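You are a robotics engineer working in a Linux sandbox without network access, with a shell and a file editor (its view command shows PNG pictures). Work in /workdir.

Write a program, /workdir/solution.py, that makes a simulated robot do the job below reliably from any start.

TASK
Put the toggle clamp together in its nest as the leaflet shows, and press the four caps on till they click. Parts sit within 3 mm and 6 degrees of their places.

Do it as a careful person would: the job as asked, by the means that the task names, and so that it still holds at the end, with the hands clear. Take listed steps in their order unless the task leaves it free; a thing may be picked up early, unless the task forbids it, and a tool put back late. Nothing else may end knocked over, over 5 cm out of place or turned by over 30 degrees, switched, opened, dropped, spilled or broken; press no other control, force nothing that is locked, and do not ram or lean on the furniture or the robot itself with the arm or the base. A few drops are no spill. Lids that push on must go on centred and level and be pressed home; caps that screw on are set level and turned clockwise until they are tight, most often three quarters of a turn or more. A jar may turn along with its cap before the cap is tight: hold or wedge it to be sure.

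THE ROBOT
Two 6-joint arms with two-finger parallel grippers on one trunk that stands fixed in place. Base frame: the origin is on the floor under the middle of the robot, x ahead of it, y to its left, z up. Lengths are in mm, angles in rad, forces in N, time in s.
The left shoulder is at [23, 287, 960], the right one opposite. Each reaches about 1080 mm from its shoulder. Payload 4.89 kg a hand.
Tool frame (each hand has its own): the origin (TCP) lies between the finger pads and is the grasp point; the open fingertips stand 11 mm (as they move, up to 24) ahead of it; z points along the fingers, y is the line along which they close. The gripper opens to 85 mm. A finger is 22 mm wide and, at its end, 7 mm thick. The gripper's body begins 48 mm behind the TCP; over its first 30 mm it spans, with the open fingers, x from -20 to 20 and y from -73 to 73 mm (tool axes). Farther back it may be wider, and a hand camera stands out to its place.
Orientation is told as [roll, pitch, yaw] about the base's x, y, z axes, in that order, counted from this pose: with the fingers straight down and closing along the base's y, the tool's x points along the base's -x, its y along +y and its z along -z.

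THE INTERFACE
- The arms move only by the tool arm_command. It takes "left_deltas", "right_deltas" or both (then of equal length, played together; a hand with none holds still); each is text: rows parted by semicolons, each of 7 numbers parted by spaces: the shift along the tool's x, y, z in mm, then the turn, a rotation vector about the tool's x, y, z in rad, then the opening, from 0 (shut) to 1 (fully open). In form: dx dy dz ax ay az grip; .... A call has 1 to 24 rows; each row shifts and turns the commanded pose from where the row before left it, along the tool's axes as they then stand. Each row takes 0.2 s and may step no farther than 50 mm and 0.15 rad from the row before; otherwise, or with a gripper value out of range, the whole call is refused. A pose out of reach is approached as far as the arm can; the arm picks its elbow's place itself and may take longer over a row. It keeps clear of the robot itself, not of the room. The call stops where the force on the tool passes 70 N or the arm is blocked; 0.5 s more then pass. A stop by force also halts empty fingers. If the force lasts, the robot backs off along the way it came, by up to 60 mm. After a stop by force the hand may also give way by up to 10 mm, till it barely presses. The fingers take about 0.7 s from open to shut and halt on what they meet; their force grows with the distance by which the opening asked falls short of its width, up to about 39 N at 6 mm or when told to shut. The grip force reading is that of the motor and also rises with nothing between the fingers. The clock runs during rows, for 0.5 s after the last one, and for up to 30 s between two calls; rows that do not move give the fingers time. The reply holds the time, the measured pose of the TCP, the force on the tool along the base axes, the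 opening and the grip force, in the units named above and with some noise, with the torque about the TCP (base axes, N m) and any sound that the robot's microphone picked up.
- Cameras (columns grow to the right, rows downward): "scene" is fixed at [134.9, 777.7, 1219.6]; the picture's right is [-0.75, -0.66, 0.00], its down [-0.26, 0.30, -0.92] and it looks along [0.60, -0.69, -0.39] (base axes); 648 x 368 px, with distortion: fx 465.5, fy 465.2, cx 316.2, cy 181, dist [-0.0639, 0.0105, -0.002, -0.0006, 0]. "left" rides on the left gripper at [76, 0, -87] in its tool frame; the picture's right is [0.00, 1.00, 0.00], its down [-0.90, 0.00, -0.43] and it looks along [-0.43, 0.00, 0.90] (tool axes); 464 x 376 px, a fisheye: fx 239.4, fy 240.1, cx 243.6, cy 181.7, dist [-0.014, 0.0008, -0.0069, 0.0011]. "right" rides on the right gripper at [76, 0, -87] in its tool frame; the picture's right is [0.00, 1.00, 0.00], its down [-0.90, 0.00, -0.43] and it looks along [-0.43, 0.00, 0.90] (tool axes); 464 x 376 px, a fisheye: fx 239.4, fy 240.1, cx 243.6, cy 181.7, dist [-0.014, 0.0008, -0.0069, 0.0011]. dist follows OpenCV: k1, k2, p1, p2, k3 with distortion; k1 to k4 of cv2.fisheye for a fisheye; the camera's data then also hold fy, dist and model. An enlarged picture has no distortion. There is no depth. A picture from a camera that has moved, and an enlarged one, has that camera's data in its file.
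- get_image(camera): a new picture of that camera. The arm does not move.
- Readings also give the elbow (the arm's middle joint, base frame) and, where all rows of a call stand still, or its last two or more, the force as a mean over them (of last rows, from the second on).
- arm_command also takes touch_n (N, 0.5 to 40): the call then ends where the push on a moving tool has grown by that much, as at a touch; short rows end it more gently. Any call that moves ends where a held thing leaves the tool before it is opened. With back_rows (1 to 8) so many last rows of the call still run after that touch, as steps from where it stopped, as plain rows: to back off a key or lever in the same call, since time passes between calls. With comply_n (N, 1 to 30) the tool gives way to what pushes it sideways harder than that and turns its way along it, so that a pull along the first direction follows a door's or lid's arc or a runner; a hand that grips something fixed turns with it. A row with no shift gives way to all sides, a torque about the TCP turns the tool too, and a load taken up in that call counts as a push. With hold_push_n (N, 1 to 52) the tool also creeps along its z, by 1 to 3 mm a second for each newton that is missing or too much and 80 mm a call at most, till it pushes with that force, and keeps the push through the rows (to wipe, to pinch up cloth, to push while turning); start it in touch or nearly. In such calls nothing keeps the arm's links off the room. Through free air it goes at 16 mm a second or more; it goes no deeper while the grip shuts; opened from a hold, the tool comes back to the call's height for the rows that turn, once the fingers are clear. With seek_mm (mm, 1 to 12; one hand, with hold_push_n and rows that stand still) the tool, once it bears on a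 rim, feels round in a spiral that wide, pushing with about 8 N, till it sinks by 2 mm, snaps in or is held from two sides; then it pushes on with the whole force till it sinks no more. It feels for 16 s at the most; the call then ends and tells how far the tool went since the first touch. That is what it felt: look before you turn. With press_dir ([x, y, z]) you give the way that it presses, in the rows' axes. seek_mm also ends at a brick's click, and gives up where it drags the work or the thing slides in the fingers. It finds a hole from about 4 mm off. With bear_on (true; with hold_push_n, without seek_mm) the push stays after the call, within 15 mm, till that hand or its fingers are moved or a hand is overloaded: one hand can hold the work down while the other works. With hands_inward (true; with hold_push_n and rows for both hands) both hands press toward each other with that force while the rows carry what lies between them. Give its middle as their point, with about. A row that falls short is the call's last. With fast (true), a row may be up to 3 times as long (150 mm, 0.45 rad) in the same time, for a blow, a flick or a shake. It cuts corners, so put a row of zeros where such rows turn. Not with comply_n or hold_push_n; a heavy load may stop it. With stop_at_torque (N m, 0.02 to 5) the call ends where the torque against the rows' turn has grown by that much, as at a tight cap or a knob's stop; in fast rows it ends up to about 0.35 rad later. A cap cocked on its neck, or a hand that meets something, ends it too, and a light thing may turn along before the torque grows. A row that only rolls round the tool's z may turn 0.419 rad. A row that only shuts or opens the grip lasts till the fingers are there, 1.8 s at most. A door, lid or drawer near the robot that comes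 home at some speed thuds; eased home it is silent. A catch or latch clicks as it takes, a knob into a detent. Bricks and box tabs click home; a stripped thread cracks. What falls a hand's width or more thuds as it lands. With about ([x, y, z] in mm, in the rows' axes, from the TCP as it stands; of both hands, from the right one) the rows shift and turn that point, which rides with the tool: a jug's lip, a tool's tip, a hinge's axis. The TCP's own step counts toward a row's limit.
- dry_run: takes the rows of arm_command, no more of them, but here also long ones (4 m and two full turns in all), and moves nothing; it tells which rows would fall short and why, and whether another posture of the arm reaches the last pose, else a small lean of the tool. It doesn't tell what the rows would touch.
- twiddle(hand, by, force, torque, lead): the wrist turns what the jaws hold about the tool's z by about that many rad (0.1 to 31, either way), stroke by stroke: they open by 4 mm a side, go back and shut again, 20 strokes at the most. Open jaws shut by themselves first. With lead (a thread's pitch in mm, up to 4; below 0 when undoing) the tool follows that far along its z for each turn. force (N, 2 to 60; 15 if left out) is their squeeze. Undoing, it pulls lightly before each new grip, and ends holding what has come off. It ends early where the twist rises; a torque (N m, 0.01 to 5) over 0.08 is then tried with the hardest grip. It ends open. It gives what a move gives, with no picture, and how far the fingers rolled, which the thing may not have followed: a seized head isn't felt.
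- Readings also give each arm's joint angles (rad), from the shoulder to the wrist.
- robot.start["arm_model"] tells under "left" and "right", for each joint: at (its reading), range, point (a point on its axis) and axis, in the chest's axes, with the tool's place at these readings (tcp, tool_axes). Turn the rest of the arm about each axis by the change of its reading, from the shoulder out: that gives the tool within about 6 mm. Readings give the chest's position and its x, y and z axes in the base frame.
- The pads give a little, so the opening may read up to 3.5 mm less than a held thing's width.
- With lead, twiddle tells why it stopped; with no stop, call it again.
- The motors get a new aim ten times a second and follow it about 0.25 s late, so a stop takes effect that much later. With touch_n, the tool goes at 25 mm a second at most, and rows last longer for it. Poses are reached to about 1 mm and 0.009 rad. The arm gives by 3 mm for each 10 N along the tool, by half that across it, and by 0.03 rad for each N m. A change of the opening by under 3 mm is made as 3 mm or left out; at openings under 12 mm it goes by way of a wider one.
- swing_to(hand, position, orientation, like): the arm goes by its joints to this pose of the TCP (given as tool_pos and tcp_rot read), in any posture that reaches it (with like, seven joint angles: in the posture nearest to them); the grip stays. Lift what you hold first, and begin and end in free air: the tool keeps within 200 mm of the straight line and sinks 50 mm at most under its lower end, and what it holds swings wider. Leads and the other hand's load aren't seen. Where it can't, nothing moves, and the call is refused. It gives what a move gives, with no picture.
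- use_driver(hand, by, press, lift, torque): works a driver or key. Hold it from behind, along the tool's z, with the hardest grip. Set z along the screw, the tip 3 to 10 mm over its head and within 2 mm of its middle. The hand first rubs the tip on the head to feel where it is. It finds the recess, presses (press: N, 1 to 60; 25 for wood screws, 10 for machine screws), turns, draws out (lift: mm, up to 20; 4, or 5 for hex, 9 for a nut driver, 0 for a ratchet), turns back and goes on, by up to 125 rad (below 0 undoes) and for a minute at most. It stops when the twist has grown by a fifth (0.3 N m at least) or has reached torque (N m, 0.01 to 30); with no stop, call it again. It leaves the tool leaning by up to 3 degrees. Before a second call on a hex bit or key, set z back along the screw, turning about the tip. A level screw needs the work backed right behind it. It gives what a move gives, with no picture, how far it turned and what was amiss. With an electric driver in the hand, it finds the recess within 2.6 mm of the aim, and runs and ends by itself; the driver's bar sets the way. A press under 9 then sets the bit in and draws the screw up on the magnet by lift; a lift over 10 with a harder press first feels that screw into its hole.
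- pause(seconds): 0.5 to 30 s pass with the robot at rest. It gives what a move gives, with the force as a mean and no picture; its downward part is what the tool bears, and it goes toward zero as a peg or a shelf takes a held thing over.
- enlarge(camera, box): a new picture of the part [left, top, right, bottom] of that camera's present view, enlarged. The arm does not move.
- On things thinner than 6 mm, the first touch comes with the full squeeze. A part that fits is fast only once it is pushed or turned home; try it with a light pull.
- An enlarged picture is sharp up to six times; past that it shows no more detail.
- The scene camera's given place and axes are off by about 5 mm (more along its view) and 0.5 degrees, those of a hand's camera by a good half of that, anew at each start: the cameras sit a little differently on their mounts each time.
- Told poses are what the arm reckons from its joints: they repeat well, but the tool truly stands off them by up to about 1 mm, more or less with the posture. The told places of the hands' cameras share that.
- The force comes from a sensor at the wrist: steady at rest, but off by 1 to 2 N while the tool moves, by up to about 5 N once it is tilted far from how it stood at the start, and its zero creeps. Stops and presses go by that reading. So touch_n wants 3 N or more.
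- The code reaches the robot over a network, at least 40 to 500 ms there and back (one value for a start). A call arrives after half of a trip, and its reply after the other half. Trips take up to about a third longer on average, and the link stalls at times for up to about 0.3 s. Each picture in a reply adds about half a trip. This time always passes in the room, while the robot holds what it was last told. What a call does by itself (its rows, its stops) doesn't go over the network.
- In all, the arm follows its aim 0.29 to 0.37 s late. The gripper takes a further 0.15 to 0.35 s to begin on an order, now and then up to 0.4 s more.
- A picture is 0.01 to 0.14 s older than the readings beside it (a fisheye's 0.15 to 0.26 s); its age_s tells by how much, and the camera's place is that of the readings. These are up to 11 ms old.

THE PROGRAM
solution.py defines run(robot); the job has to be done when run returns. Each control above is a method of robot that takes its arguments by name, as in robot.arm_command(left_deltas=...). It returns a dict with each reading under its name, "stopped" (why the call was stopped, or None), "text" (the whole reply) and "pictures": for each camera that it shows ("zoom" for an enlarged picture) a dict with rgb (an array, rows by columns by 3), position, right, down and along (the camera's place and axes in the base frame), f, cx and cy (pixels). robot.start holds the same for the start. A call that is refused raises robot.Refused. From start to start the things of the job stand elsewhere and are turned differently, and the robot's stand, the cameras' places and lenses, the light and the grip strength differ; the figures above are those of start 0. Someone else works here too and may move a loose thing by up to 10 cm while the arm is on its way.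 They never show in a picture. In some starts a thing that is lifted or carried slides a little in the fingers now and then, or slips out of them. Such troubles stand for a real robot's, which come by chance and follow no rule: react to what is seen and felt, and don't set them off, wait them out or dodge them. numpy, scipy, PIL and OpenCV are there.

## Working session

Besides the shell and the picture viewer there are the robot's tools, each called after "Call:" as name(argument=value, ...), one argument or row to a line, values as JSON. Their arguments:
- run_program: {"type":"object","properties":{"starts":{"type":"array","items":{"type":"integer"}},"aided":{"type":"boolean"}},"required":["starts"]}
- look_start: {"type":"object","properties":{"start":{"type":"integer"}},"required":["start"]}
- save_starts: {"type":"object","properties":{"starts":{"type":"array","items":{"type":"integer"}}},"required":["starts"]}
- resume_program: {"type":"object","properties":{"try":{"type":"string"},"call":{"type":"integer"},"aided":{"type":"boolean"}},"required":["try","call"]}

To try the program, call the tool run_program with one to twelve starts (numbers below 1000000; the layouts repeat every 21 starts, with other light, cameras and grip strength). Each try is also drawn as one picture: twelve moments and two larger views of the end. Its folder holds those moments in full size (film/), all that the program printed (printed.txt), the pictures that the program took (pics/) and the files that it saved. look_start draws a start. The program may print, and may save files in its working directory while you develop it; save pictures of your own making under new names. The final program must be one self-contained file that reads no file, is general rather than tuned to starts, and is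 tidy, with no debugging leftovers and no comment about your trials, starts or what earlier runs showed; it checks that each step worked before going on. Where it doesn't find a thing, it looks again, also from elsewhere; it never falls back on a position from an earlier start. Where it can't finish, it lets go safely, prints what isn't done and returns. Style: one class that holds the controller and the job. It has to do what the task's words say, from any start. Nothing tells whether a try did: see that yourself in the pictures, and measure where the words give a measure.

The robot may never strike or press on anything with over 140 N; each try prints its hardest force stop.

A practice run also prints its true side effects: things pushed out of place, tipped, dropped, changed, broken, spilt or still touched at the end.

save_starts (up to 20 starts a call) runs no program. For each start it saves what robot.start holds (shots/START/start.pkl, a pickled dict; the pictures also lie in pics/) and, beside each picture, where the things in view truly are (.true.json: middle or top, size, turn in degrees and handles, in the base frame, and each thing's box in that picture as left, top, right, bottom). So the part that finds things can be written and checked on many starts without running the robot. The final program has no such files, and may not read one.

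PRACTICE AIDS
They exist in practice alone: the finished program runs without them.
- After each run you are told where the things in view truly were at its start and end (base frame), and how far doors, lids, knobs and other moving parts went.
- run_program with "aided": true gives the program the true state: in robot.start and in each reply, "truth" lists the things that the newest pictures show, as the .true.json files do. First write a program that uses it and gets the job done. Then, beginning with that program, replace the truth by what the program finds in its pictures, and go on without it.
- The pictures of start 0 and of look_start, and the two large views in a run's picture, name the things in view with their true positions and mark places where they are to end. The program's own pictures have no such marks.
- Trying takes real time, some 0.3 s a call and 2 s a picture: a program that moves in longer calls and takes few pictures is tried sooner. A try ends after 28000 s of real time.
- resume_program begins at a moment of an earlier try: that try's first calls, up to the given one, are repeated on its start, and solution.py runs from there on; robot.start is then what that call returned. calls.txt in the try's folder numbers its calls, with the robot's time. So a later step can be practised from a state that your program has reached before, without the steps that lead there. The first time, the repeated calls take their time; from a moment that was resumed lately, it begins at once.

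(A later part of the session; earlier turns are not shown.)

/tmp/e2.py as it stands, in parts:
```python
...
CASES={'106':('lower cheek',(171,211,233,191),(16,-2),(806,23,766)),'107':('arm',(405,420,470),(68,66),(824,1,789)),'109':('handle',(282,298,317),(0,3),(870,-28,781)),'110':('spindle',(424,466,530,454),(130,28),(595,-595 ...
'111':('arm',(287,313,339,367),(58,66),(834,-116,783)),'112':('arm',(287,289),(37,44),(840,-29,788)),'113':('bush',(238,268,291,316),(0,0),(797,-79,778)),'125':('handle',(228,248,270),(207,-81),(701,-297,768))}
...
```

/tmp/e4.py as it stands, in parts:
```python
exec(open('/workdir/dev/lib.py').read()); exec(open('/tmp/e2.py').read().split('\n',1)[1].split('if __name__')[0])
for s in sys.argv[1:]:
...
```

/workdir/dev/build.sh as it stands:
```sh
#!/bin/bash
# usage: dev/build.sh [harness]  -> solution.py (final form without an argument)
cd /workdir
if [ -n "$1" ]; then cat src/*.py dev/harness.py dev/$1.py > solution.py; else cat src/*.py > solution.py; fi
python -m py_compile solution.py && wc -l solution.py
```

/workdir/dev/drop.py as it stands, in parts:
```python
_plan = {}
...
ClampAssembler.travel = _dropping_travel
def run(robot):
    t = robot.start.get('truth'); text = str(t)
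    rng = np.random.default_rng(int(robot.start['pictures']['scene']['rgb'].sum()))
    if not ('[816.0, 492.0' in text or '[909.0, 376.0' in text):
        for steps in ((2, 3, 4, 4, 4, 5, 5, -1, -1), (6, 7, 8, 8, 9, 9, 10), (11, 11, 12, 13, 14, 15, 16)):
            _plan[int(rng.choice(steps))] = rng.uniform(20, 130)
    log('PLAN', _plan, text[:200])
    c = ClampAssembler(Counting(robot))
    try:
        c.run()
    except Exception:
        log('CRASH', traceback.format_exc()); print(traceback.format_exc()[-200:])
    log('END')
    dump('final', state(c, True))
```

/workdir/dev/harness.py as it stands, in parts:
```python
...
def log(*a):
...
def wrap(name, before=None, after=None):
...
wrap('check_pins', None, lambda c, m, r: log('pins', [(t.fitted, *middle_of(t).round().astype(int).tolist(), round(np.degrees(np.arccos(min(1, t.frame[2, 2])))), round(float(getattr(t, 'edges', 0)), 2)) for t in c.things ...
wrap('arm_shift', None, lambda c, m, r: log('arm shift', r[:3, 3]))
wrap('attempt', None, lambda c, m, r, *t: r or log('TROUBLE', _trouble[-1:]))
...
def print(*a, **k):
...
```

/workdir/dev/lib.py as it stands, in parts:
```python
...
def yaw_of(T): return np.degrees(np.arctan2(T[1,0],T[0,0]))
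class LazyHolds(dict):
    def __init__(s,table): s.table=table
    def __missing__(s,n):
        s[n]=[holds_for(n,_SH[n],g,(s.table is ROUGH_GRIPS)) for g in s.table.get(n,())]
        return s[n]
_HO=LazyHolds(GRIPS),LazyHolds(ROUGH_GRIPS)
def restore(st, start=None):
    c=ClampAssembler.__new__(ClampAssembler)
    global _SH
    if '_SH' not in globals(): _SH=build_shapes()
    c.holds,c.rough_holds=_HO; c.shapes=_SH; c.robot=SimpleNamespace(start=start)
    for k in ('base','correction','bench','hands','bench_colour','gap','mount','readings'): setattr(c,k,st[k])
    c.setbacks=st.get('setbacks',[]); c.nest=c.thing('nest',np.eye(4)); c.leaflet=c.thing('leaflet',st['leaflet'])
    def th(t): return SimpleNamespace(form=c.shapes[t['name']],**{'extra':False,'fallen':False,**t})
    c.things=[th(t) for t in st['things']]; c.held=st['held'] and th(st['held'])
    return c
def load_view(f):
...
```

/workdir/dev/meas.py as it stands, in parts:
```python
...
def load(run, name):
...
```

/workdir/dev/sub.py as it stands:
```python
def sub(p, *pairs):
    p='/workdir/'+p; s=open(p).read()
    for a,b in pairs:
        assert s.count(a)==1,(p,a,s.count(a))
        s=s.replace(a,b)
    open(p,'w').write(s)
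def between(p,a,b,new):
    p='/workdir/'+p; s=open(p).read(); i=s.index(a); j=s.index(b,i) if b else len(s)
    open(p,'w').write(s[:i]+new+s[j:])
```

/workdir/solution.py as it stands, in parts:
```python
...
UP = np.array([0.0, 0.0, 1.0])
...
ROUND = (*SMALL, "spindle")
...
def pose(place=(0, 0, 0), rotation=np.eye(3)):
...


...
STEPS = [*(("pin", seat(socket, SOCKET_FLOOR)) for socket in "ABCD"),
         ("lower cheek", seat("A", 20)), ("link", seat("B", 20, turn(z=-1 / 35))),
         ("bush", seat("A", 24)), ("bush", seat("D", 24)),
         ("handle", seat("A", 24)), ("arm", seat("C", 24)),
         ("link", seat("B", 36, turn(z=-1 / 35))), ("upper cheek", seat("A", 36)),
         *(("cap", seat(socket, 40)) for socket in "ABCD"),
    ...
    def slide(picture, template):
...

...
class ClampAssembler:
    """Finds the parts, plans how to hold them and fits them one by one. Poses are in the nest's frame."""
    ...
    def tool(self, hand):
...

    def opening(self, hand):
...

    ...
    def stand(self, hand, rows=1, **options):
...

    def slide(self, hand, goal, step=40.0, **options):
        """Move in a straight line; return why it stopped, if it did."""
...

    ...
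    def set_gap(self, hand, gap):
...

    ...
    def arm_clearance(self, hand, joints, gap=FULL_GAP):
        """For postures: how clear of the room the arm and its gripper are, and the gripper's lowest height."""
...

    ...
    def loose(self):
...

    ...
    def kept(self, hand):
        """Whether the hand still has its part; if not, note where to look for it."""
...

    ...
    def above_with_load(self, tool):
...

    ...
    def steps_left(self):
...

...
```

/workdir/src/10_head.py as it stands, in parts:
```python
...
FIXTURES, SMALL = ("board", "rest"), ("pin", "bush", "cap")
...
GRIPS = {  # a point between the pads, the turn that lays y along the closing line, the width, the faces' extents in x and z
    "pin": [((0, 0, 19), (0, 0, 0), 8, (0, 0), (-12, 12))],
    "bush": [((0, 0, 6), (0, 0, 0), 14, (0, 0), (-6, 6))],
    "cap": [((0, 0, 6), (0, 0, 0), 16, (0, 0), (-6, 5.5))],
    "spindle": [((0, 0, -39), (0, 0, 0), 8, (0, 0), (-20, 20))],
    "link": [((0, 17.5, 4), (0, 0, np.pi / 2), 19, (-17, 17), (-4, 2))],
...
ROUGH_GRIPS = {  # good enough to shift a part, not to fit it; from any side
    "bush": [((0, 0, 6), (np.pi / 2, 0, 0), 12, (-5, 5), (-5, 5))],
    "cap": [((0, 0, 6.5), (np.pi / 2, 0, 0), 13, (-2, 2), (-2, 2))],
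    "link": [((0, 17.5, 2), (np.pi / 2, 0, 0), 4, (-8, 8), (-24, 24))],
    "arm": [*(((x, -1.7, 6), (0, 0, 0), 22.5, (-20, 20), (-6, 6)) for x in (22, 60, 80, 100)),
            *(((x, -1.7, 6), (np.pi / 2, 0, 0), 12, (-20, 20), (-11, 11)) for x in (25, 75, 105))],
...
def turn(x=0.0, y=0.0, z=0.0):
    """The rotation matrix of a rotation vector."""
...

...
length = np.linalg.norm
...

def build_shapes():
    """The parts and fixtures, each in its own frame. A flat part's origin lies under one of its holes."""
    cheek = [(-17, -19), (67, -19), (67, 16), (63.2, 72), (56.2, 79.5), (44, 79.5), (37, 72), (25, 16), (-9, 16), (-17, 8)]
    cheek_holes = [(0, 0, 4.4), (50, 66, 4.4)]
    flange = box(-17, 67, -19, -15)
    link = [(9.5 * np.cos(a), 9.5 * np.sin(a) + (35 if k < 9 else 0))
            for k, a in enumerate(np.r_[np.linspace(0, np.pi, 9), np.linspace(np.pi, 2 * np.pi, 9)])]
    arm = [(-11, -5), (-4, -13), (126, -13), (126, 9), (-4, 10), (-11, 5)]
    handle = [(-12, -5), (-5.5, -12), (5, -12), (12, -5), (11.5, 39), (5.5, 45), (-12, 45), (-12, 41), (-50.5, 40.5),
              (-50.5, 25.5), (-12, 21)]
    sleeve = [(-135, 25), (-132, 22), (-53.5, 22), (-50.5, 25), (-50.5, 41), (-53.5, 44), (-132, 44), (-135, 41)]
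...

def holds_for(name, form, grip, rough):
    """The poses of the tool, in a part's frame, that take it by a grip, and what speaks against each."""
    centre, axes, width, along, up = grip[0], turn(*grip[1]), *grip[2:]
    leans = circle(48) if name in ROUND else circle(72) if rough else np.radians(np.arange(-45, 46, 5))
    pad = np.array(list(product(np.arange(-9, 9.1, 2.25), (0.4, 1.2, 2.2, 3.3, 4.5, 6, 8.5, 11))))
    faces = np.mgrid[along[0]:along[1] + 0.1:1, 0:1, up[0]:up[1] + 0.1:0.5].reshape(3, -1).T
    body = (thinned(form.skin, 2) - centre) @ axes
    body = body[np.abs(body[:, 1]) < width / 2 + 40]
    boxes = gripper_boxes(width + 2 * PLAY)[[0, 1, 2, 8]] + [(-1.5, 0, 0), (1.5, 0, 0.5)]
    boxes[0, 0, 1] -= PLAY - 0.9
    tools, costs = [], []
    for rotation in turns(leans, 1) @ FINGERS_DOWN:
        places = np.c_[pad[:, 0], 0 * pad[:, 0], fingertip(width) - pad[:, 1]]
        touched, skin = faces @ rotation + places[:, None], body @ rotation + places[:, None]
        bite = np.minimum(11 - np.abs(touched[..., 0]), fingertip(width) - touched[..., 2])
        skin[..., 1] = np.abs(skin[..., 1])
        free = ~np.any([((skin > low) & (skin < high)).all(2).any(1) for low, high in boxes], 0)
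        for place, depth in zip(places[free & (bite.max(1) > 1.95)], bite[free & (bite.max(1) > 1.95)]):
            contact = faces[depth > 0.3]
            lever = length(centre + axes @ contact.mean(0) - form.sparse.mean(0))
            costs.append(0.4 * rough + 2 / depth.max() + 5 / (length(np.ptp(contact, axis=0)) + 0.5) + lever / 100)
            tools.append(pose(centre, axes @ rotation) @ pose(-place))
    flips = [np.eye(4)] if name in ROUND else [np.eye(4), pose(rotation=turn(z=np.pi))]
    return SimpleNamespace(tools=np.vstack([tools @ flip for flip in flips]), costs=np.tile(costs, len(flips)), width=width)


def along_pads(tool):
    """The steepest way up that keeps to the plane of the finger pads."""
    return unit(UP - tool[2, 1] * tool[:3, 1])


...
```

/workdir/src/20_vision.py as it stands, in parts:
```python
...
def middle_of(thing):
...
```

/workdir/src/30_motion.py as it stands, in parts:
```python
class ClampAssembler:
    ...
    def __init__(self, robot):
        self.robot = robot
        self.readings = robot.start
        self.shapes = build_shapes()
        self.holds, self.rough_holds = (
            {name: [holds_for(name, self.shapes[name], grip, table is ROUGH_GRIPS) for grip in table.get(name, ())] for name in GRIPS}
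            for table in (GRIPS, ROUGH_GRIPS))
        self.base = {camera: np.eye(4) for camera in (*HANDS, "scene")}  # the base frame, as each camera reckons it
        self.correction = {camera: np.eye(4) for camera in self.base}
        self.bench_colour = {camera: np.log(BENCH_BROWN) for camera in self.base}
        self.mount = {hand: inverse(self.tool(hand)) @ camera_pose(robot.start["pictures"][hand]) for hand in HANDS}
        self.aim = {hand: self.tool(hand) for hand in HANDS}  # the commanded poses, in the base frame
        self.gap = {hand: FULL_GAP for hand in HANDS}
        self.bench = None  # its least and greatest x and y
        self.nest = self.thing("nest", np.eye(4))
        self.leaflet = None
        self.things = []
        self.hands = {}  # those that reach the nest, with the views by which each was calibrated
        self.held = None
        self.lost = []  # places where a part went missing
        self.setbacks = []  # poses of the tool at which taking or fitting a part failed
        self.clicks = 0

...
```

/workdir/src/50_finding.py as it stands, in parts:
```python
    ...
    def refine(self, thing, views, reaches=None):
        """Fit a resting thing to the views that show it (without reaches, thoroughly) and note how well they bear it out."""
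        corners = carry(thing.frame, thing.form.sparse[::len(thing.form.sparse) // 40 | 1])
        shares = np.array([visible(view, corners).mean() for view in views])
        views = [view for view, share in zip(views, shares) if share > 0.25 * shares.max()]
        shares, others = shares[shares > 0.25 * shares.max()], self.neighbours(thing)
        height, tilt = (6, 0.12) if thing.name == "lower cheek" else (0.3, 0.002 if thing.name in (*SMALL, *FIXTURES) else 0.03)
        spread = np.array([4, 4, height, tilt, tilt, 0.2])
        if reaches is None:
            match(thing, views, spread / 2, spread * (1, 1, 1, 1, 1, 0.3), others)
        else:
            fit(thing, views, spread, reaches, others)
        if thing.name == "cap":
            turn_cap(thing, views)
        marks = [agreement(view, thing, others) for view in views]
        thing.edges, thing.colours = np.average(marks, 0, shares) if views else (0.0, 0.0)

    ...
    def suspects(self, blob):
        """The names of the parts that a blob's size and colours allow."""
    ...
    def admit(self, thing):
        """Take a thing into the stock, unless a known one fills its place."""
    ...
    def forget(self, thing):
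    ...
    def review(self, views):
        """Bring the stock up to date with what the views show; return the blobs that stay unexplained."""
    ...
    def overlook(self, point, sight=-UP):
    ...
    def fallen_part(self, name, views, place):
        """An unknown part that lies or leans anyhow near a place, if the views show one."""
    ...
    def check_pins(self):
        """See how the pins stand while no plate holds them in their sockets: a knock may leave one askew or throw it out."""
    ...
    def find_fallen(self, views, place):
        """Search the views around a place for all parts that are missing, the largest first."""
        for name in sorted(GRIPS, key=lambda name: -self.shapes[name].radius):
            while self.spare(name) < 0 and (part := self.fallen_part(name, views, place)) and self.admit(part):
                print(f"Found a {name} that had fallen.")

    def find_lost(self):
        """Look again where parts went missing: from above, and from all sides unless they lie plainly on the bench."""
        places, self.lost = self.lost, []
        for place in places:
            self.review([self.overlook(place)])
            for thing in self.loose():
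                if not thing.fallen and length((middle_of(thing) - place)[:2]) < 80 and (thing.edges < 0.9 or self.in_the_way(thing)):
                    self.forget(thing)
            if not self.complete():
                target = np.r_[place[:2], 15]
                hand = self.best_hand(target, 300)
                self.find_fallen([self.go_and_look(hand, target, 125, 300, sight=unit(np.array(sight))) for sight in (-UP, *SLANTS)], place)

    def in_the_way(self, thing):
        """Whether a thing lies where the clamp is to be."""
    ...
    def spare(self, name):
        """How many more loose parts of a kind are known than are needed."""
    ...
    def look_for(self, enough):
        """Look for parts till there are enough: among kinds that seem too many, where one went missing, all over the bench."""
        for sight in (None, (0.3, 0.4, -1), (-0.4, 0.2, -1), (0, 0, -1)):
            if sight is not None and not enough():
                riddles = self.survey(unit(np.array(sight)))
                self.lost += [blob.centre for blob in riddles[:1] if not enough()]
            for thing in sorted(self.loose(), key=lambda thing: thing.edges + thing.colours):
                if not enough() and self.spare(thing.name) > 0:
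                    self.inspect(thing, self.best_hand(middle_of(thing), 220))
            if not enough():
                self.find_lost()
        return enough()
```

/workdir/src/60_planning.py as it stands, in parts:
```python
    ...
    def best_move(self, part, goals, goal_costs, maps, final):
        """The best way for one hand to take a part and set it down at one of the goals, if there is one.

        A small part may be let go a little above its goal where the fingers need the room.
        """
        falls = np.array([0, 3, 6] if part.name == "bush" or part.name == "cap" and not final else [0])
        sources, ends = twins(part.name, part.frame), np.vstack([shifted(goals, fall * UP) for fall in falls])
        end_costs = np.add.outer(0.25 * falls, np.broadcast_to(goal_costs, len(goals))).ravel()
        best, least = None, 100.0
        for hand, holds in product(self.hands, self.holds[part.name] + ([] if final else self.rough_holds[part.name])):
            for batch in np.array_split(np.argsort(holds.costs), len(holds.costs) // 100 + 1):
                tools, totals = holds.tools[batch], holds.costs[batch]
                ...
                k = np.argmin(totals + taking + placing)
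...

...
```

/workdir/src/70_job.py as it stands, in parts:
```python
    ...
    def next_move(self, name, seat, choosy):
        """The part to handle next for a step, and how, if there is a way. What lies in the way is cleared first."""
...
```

```bash
cd /workdir && export OMP_NUM_THREADS=1 OPENBLAS_NUM_THREADS=1 && python - <<'EOF'
exec(open('dev/sub.py').read())
sub('src/10_head.py',
('''    "link": [((0, 17.5, 2), (np.pi / 2''','''    "spindle": [((0, 0, z), (0, 0, 0), width, (0, 0), (-half, half)) for z, width, half in ((-73, 20, 8), (0, 8, 11), (15, 13.6, 3))],
    "link": [((0, 17.5, 2), (np.pi / 2'''),
('''def build_shapes():
''','''@cache
def build_shapes():
'''),
('''def along_pads(tool):''','''@cache
def all_holds(name, rough):
    return [holds_for(name, grip, rough) for grip in (ROUGH_GRIPS if rough else GRIPS).get(name, ())]


def along_pads(tool):'''),
('def holds_for(name, form, grip, rough):','def holds_for(name, grip, rough):'),
('''    centre, axes, width, along, up = grip[0], turn(*grip[1]), *grip[2:]''','''    form, centre, axes, width, along, up = build_shapes()[name], grip[0], turn(*grip[1]), *grip[2:]'''))
between('src/30_motion.py','        self.holds, self.rough_holds = (','        self.base = {','')
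sub('src/60_planning.py',('self.holds[part.name] + ([] if final else self.rough_holds[part.name])','all_holds(part.name, False) + ([] if final else all_holds(part.name, True))'))
between('dev/lib.py','class LazyHolds','def restore','')
sub('dev/lib.py',('c.holds,c.rough_holds=_HO; ',''))
EOF
sed -i "/c.rough_holds/c\    t=time.time()" /tmp/e4.py
python /tmp/e4.py 110 106 > /tmp/o1 2>&1 &
cat > /tmp/d5.py <<'EOF'
exec(open('/workdir/dev/lib.py').read())
for calls in ((183,185,187),(238,240,242),(268,270,272),(286,288,290),(317,319,321),(300,302,304),(357,359,361),(373,375,377)):
    vs=[load_view(f'runs/015_start104/v{n:04d}.pkl') for n in calls]
    c=restore(vs[0][1]); c.lost=[]; it=iter([v for v,_ in vs]*3); c.go_and_look=lambda *a,**k:next(it); c.best_hand=lambda *a,**k:'left'
    t=time.time(); c.check_pins()
    print(calls,'%.0fs'%(time.time()-t),{n:c.spare(n) for n in GRIPS if c.spare(n)})
    for p in c.things:
        if length(middle_of(p)-(20,30,25))<80 and not p.fitted: print('  ',p.name,middle_of(p),np.degrees(np.arccos(p.frame[2,2])).round(),'%.2f %.2f'%(p.edges,p.colours))
import resource; print('peak MB', resource.getrusage(resource.RUSAGE_SELF).ru_maxrss//1024)
EOF
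python /tmp/d5.py; wait; cat /tmp/o1
python - <<'EOF'
import pickle,glob,numpy as np
E={}
for f in glob.glob('/workdir/runs/01[46]*/s00[0-9][0-9].pkl'):
    for t in pickle.load(open(f,'rb'))['things']:
        if not t['fitted']: E.setdefault(t['name'],[]).append(t['edges'])
for n,e in E.items(): print(n,len(e),np.percentile(e,[0,5,25,50,90]).round(2))
EOF
```

```text
Found a pin that had fallen.
Found a pin that had fallen.
Found a pin that had fallen.
(183, 185, 187) 27s {}
   pin [ 4.43 31.15 32.98] 22.0 0.96 0.55
   pin [ 4.03 67.57 32.59] 16.0 0.99 0.47
   pin [  0.78 -13.08  27.91] 60.0 0.90 0.57
Found a pin that had fallen.
Found a pin that had fallen.
Found a pin that had fallen.
(238, 240, 242) 22s {'bush': 1}
   pin [ 4.61 31.26 32.41] 23.0 0.97 0.57
   pin [ 3.96 67.59 32.13] 16.0 0.99 0.46
   pin [  0.34 -13.35  27.67] 61.0 0.89 0.58
Found a pin that had fallen.
Found a pin that had fallen.
Found a pin that had fallen.
(268, 270, 272) 22s {'bush': 1}
   pin [ 4.58 31.37 32.83] 23.0 1.00 0.56
   pin [ 4.22 67.72 32.68] 16.0 0.98 0.47
   pin [  6.22 -17.9   14.97] 140.0 0.89 0.37
Found a pin that had fallen.
Found a pin that had fallen.
Found a pin that had fallen.
(286, 288, 290) 23s {'bush': 1}
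   pin [ 4.41 31.12 32.91] 22.0 0.98 0.57
   pin [ 4.08 67.49 32.68] 16.0 0.99 0.48
   pin [  6.16 -18.09  15.02] 140.0 0.86 0.41
Found a pin that had fallen.
Found a pin that had fallen.
Found a pin that had fallen.
(317, 319, 321) 21s {'bush': 1}
   pin [ 4.56 31.12 33.14] 22.0 0.99 0.55
   pin [ 4.2  67.45 32.86] 16.0 0.98 0.45
   pin [  6.32 -18.08  15.31] 140.0 0.90 0.40
Found a pin that had fallen.
Found a pin that had fallen.
Found a pin that had fallen.
(300, 302, 304) 22s {'bush': 1}
   pin [ 4.35 31.07 33.  ] 22.0 0.97 0.54
   pin [ 4.03 67.38 32.72] 16.0 0.98 0.47
   pin [  6.23 -18.05  15.59] 140.0 0.87 0.39
Found a pin that had fallen.
Found a pin that had fallen.
Found a pin that had fallen.
(357, 359, 361) 40s {'lower cheek': 1, 'upper cheek': -1}
   pin [ 4.58 31.05 33.13] 22.0 1.00 0.55
   pin [ 4.17 67.35 32.93] 16.0 0.97 0.48
   pin [  6.4  -18.23  15.46] 140.0 0.93 0.39
Found a pin that had fallen.
Found a pin that had fallen.
Found a pin that had fallen.
(373, 375, 377) 41s {'lower cheek': 1, 'upper cheek': -1}
   pin [ 4.41 31.11 32.67] 22.0 0.99 0.55
   pin [ 4.18 67.35 32.5 ] 16.0 0.97 0.46
   pin [  6.07 -18.19  14.98] 140.0 0.90 0.37
peak MB 218
   3s ('spindle', 'right', False, np.float64(3.4), 8, array([-22.,   0.,   8.]), 'tilts', [7, 32], 'banks', [0, 0], 'up', array([-1.  , -0.  , -0.03]))
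   19s ('lower cheek', 'left', False, np.float64(2.3), 37, array([ 9., -4., 16.]), 'tilts', [24, 25], 'banks', [-15, -1], 'up', array([ 0.  , -0.16,  0.99]))
rest 46 [0.59 0.68 0.71 0.78 0.86]
board 46 [0.87 0.87 0.89 0.9  0.93]
handle 46 [0.96 0.96 0.98 0.99 1.  ]
upper cheek 46 [0.77 0.81 0.88 0.92 0.98]
link 92 [0.63 0.84 0.9  0.95 1.  ]
arm 46 [0.86 0.86 0.96 0.98 1.  ]
spindle 46 [0.64 0.66 0.67 0.71 0.76]
lower cheek 46 [0.83 0.86 0.95 0.98 1.  ]
cap 187 [0.6  0.72 0.82 0.91 0.99]
pin 149 [0.73 0.82 0.92 0.95 1.  ]
bush 92 [0.67 0.76 0.85 0.91 1.  ]
```

```bash
cd /workdir && export OMP_NUM_THREADS=1 OPENBLAS_NUM_THREADS=1 && python - <<'EOF'
exec(open('dev/sub.py').read())
sub('src/50_finding.py',
('''            while self.spare(name) < 0 and (part := self.fallen_part(name, views, place)) and self.admit(part):
                print(f"Found a {name} that had fallen.")
''','''            for _ in range(-self.spare(name)):
                part = self.fallen_part(name, views, place)
                if part is None or not self.admit(part):
                    break
'''),
('''            self.review([self.overlook(place)])
            for thing in self.loose():
                if not thing.fallen and length((middle_of(thing) - place)[:2]) < 80 and (thing.edges < 0.9 or self.in_the_way(thing)):
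                    self.forget(thing)
''','''            flat = [name for name in GRIPS if self.spare(name) < 0 and name not in ROUND]
            self.review([self.overlook(place)])
            for thing in self.loose():
                unclear = self.in_the_way(thing) or thing.name in flat and thing.edges < 0.9
                if unclear and not thing.fallen and length((middle_of(thing) - place)[:2]) < 80:
                    self.forget(thing)
'''))
sub('dev/harness.py',("wrap('arm_shift'","""wrap('fallen_part', None, lambda c, m, r, n, v, p: log('FALLEN', n, 'near', p.round(), r and (middle_of(r).round(1), r.frame[2, :3].round(2), '%.2f %.2f %.2f' % (r.edges, r.colours, r.merit))))
wrap('arm_shift'"""))
between('dev/drop.py','def run(robot):','    log(\'PLAN\'','''_tumbles = set()
_pick = ClampAssembler.pick
def _tumbling_pick(self, move, views):
    k = len(STEPS) - len(self.steps_left())
    if not _pick(self, move, views): return False
    if k not in _tumbles or move.part.name != STEPS[k][0]: return True
    _tumbles.discard(k)
    hand, part = move.hand, self.held; tool = self.tool(hand)
    axis = (tool @ part.in_hand)[:3, 1 if part.name in ('link',) else 0] if part.name != 'spindle' else tool[:3, 1]
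    for angle in np.array([1.1, -1.1, 0.9, -0.9, 0.6, -0.6, 0.3, -0.3]) * (0.5 if 'cheek' in part.name else 1):
        goal = self.above_with_load(pose(tool[:3, 3] - 60 * UP, turn(*angle * axis) @ tool[:3, :3]))
        joints, easy = self.joints(hand, goal[None])
        if easy[0] and self.arm_clearance(hand, joints, part.width)[0][0] > 10:
            self.slide(hand, goal); break
    self.set_gap(hand, min(85, part.width + 40)); self.stand(hand); self.set_gap(hand, 0)
    log('INJECTED TUMBLE', part.name, round(angle, 2), self.opening(hand))
    return self.kept(hand)
ClampAssembler.pick = _tumbling_pick
PLANS = {'[765.0, 451.0': ({11: 60}, (4, 8, 9)), '[909.0, 394.0': ({4: 50.161098425128756, 10: 40}, (9, 11)), '[774.0, 300.0': ({9: 35.4, 11: 94}, (16,)),
         '[827.0, 490.0': ({8: 105, 14: 49}, (9,)), '[631.0, -371.0': ({16: 28}, (8, 11)), '[969.0, 325.0': ({9: 61, 12: 41}, (4,)),
         '[881.0, 404.0': ({9: 70, 16: 83}, (8,)), '[680.0, 143.0': ({6: 29.86, 14: 118}, (9, 10)), '[816.0, 492.0': ({4: 25, 8: 30, 13: 30}, ())}
def run(robot):
    text = str(robot.start.get('truth'))
    for key, (drops, tumbles) in PLANS.items():
        if key in text: _plan.update(drops); _tumbles.update(tumbles)
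''')
sub('dev/drop.py',("text[:200])","_tumbles)"))
EOF
dev/build.sh drop && python -m pyflakes solution.py 2>/dev/null | head; tail -12 dev/drop.py
```

```text
2009 solution.py
def run(robot):
    text = str(robot.start.get('truth'))
    for key, (drops, tumbles) in PLANS.items():
        if key in text: _plan.update(drops); _tumbles.update(tumbles)
    log('PLAN', _plan, _tumbles)
    c = ClampAssembler(Counting(robot))
    try:
        c.run()
    except Exception:
        log('CRASH', traceback.format_exc()); print(traceback.format_exc()[-200:])
    log('END')
    dump('final', state(c, True))
```

```bash
cd /workdir && export OMP_NUM_THREADS=1 OPENBLAS_NUM_THREADS=1 && cat > /tmp/e5.py <<'EOF'
exec(open('/workdir/dev/lib.py').read()); exec(open('/tmp/e2.py').read().split('\n',1)[1].split('if __name__')[0])
from itertools import cycle
for s in sys.argv[1:]:
    name,calls,place,true=CASES[s]
    vs=[load_view(f'runs/016_start{s}/v{n:04d}.pkl') for n in calls]; c=restore(vs[0][1]); vs=[v for v,_ in vs]
    it=iter([vs[0]]+(vs*4)[:4]+vs*9); c.go_and_look=lambda *a,**k:next(it); c.lost=[np.r_[place,0.]]
    t=time.time(); c.find_lost()
    print(s,name,'%.0fs'%(time.time()-t),{n:c.spare(n) for n in GRIPS if c.spare(n)},[(p.name,middle_of(p).round(),round(p.edges,2)) for p in c.things if p.fallen],c.lost)
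    r=c.review(vs[:1]); print('    after review',[(p.name,middle_of(p).round(),round(p.edges,2),round(p.colours,2)) for p in c.things if p.fallen],c.lost,[(b.centre.round(),round(b.area)) for b in r[:4]])
    if s=='106':
        vs=[load_view(f'runs/016_start{s}/v{n:04d}.pkl')[0] for n in (173,175,177)]; it=iter(vs); c.check_pins()
        print('   pins',[(p.fitted,middle_of(p).round()) for p in c.things if p.name=='pin'],[(p.name,middle_of(p).round(),round(p.edges,2)) for p in c.things if p.fallen])
        m=c.next_move(*c.steps_left()[0],True); print(c.steps_left()[0][0],m[0].name,m[1].final)
EOF
python /tmp/e5.py 106 107 109 110 > /tmp/o1 2>&1 & python /tmp/e5.py 111 112 113 125 > /tmp/o2 2>&1; wait; cat /tmp/o1 /tmp/o2
python - <<'EOF'
exec(open('/workdir/dev/lib.py').read())
for run,lo,hi in (('016_start125',229,252),('016_start113',257,280),('016_start107',406,429)):
    vs=[load_view(f) for f in sorted(glob.glob(f'runs/{run}/v*.pkl')) if lo<=int(f[-8:-4])<=hi]
    c=restore(vs[0][1]); c.lost=[]; r=c.review([v for v,_ in vs]); print(run,len(vs),[(b.centre.round().tolist()[:2],round(b.area)) for b in r[:6]])
EOF
```

```text
106 lower cheek 25s {} [('lower cheek', array([-3., 18., 19.]), np.float32(0.8))] []
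    after review [('lower cheek', array([-3., 18., 15.]), np.float64(0.8), np.float64(0.91))] [] []
   pins [(True, array([-1., 33., 31.])), (True, array([ 0., 68., 31.])), (True, array([50., 66., 31.]))] [('lower cheek', array([-3., 18., 18.]), np.float64(0.81))]
pin lower cheek False
107 arm 30s {} [('arm', array([19., 36., 43.]), np.float32(0.84))] []
    after review [('arm', array([19., 36., 43.]), np.float64(0.91), np.float64(0.92))] [] [(array([ 9., 53.,  0.]), 49)]
109 handle 24s {} [('handle', array([48., 31., 35.]), np.float32(0.84))] []
    after review [('handle', array([48., 32., 35.]), np.float64(0.77), np.float64(0.62))] [] [(array([78., 37.,  0.]), 42)]
110 spindle 23s {} [('spindle', array([71., 53., 39.]), np.float32(0.82))] []
    after review [('spindle', array([70., 53., 39.]), np.float64(0.86), np.float64(0.84))] [] [(array([68., 13.,  0.]), 366), (array([12., 45.,  0.]), 251), (array([ 9., 22.,  0.]), 69)]
111 arm 30s {'bush': 2} [('arm', array([37., 47., 35.]), np.float32(0.91))] []
    after review [('arm', array([36., 46., 35.]), np.float64(0.98), np.float64(0.93))] [array([-34.66,  65.7 ,   7.  ]), array([-22.62,  62.26,   7.  ])] [(array([17., 29.,  0.]), 290), (array([229.,  70.,   0.]), 51), (array([229.,  33.,   0.]), 50)]
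112 arm 28s {} [('arm', array([-1., 53., 38.]), np.float32(0.89))] []
    after review [('arm', array([-0., 53., 39.]), np.float64(0.94), np.float64(0.81))] [] [(array([20., 37.,  0.]), 535)]
113 bush 8s {} [('bush', array([49.,  8., 31.]), np.float32(0.91))] []
    after review [('bush', array([50.,  8., 31.]), np.float64(1.0), np.float64(0.35))] [] [(array([-229.,   61.,    0.]), 326)]
125 handle 23s {} [('handle', array([268., -86.,  21.]), np.float32(0.87))] []
    after review [('handle', array([267., -86.,  21.]), np.float64(0.97), np.float64(0.85))] [] [(array([64., 20.,  0.]), 358)]
016_start125 10 [([293.0, -88.0], 3210), ([-357.0, 126.0], 1484), ([262.0, -76.0], 3739), ([403.0, 130.0], 724), ([405.0, 128.0], 715), ([297.0, -89.0], 2757)]
016_start113 10 [([-344.0, 114.0], 1448), ([401.0, 98.0], 953), ([-324.0, 124.0], 2411), ([382.0, 98.0], 306), ([426.0, 97.0], 258), ([401.0, 100.0], 1028)]
016_start107 10 [([-324.0, 111.0], 1180), ([-34.0, 17.0], 992), ([92.0, 49.0], 934), ([86.0, 66.0], 601), ([27.0, 39.0], 568), ([-344.0, 113.0], 2208)]
```

```bash
cd /workdir && python - <<'EOF'
exec(open('dev/sub.py').read())
sub('src/50_finding.py',
('''                self.lost += [blob.centre for blob in riddles[:1] if not enough()]
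''','''                self.lost += [blob.centre for blob in riddles if any(self.spare(name) < 0 for name in self.suspects(blob))][:2]
'''),
('''        height, tilt = (6, 0.12) if thing.name == "lower cheek" else (0.3, 0.002 if thing.name in (*SMALL, *FIXTURES) else 0.03)
''','''        rocking = thing.name == "lower cheek" and not thing.fallen
        height, tilt = (6, 0.12) if rocking else (0.3, 0.002 if thing.name in (*SMALL, *FIXTURES) else 0.03)
'''))
EOF
dev/build.sh drop
```

```text
2010 solution.py
```

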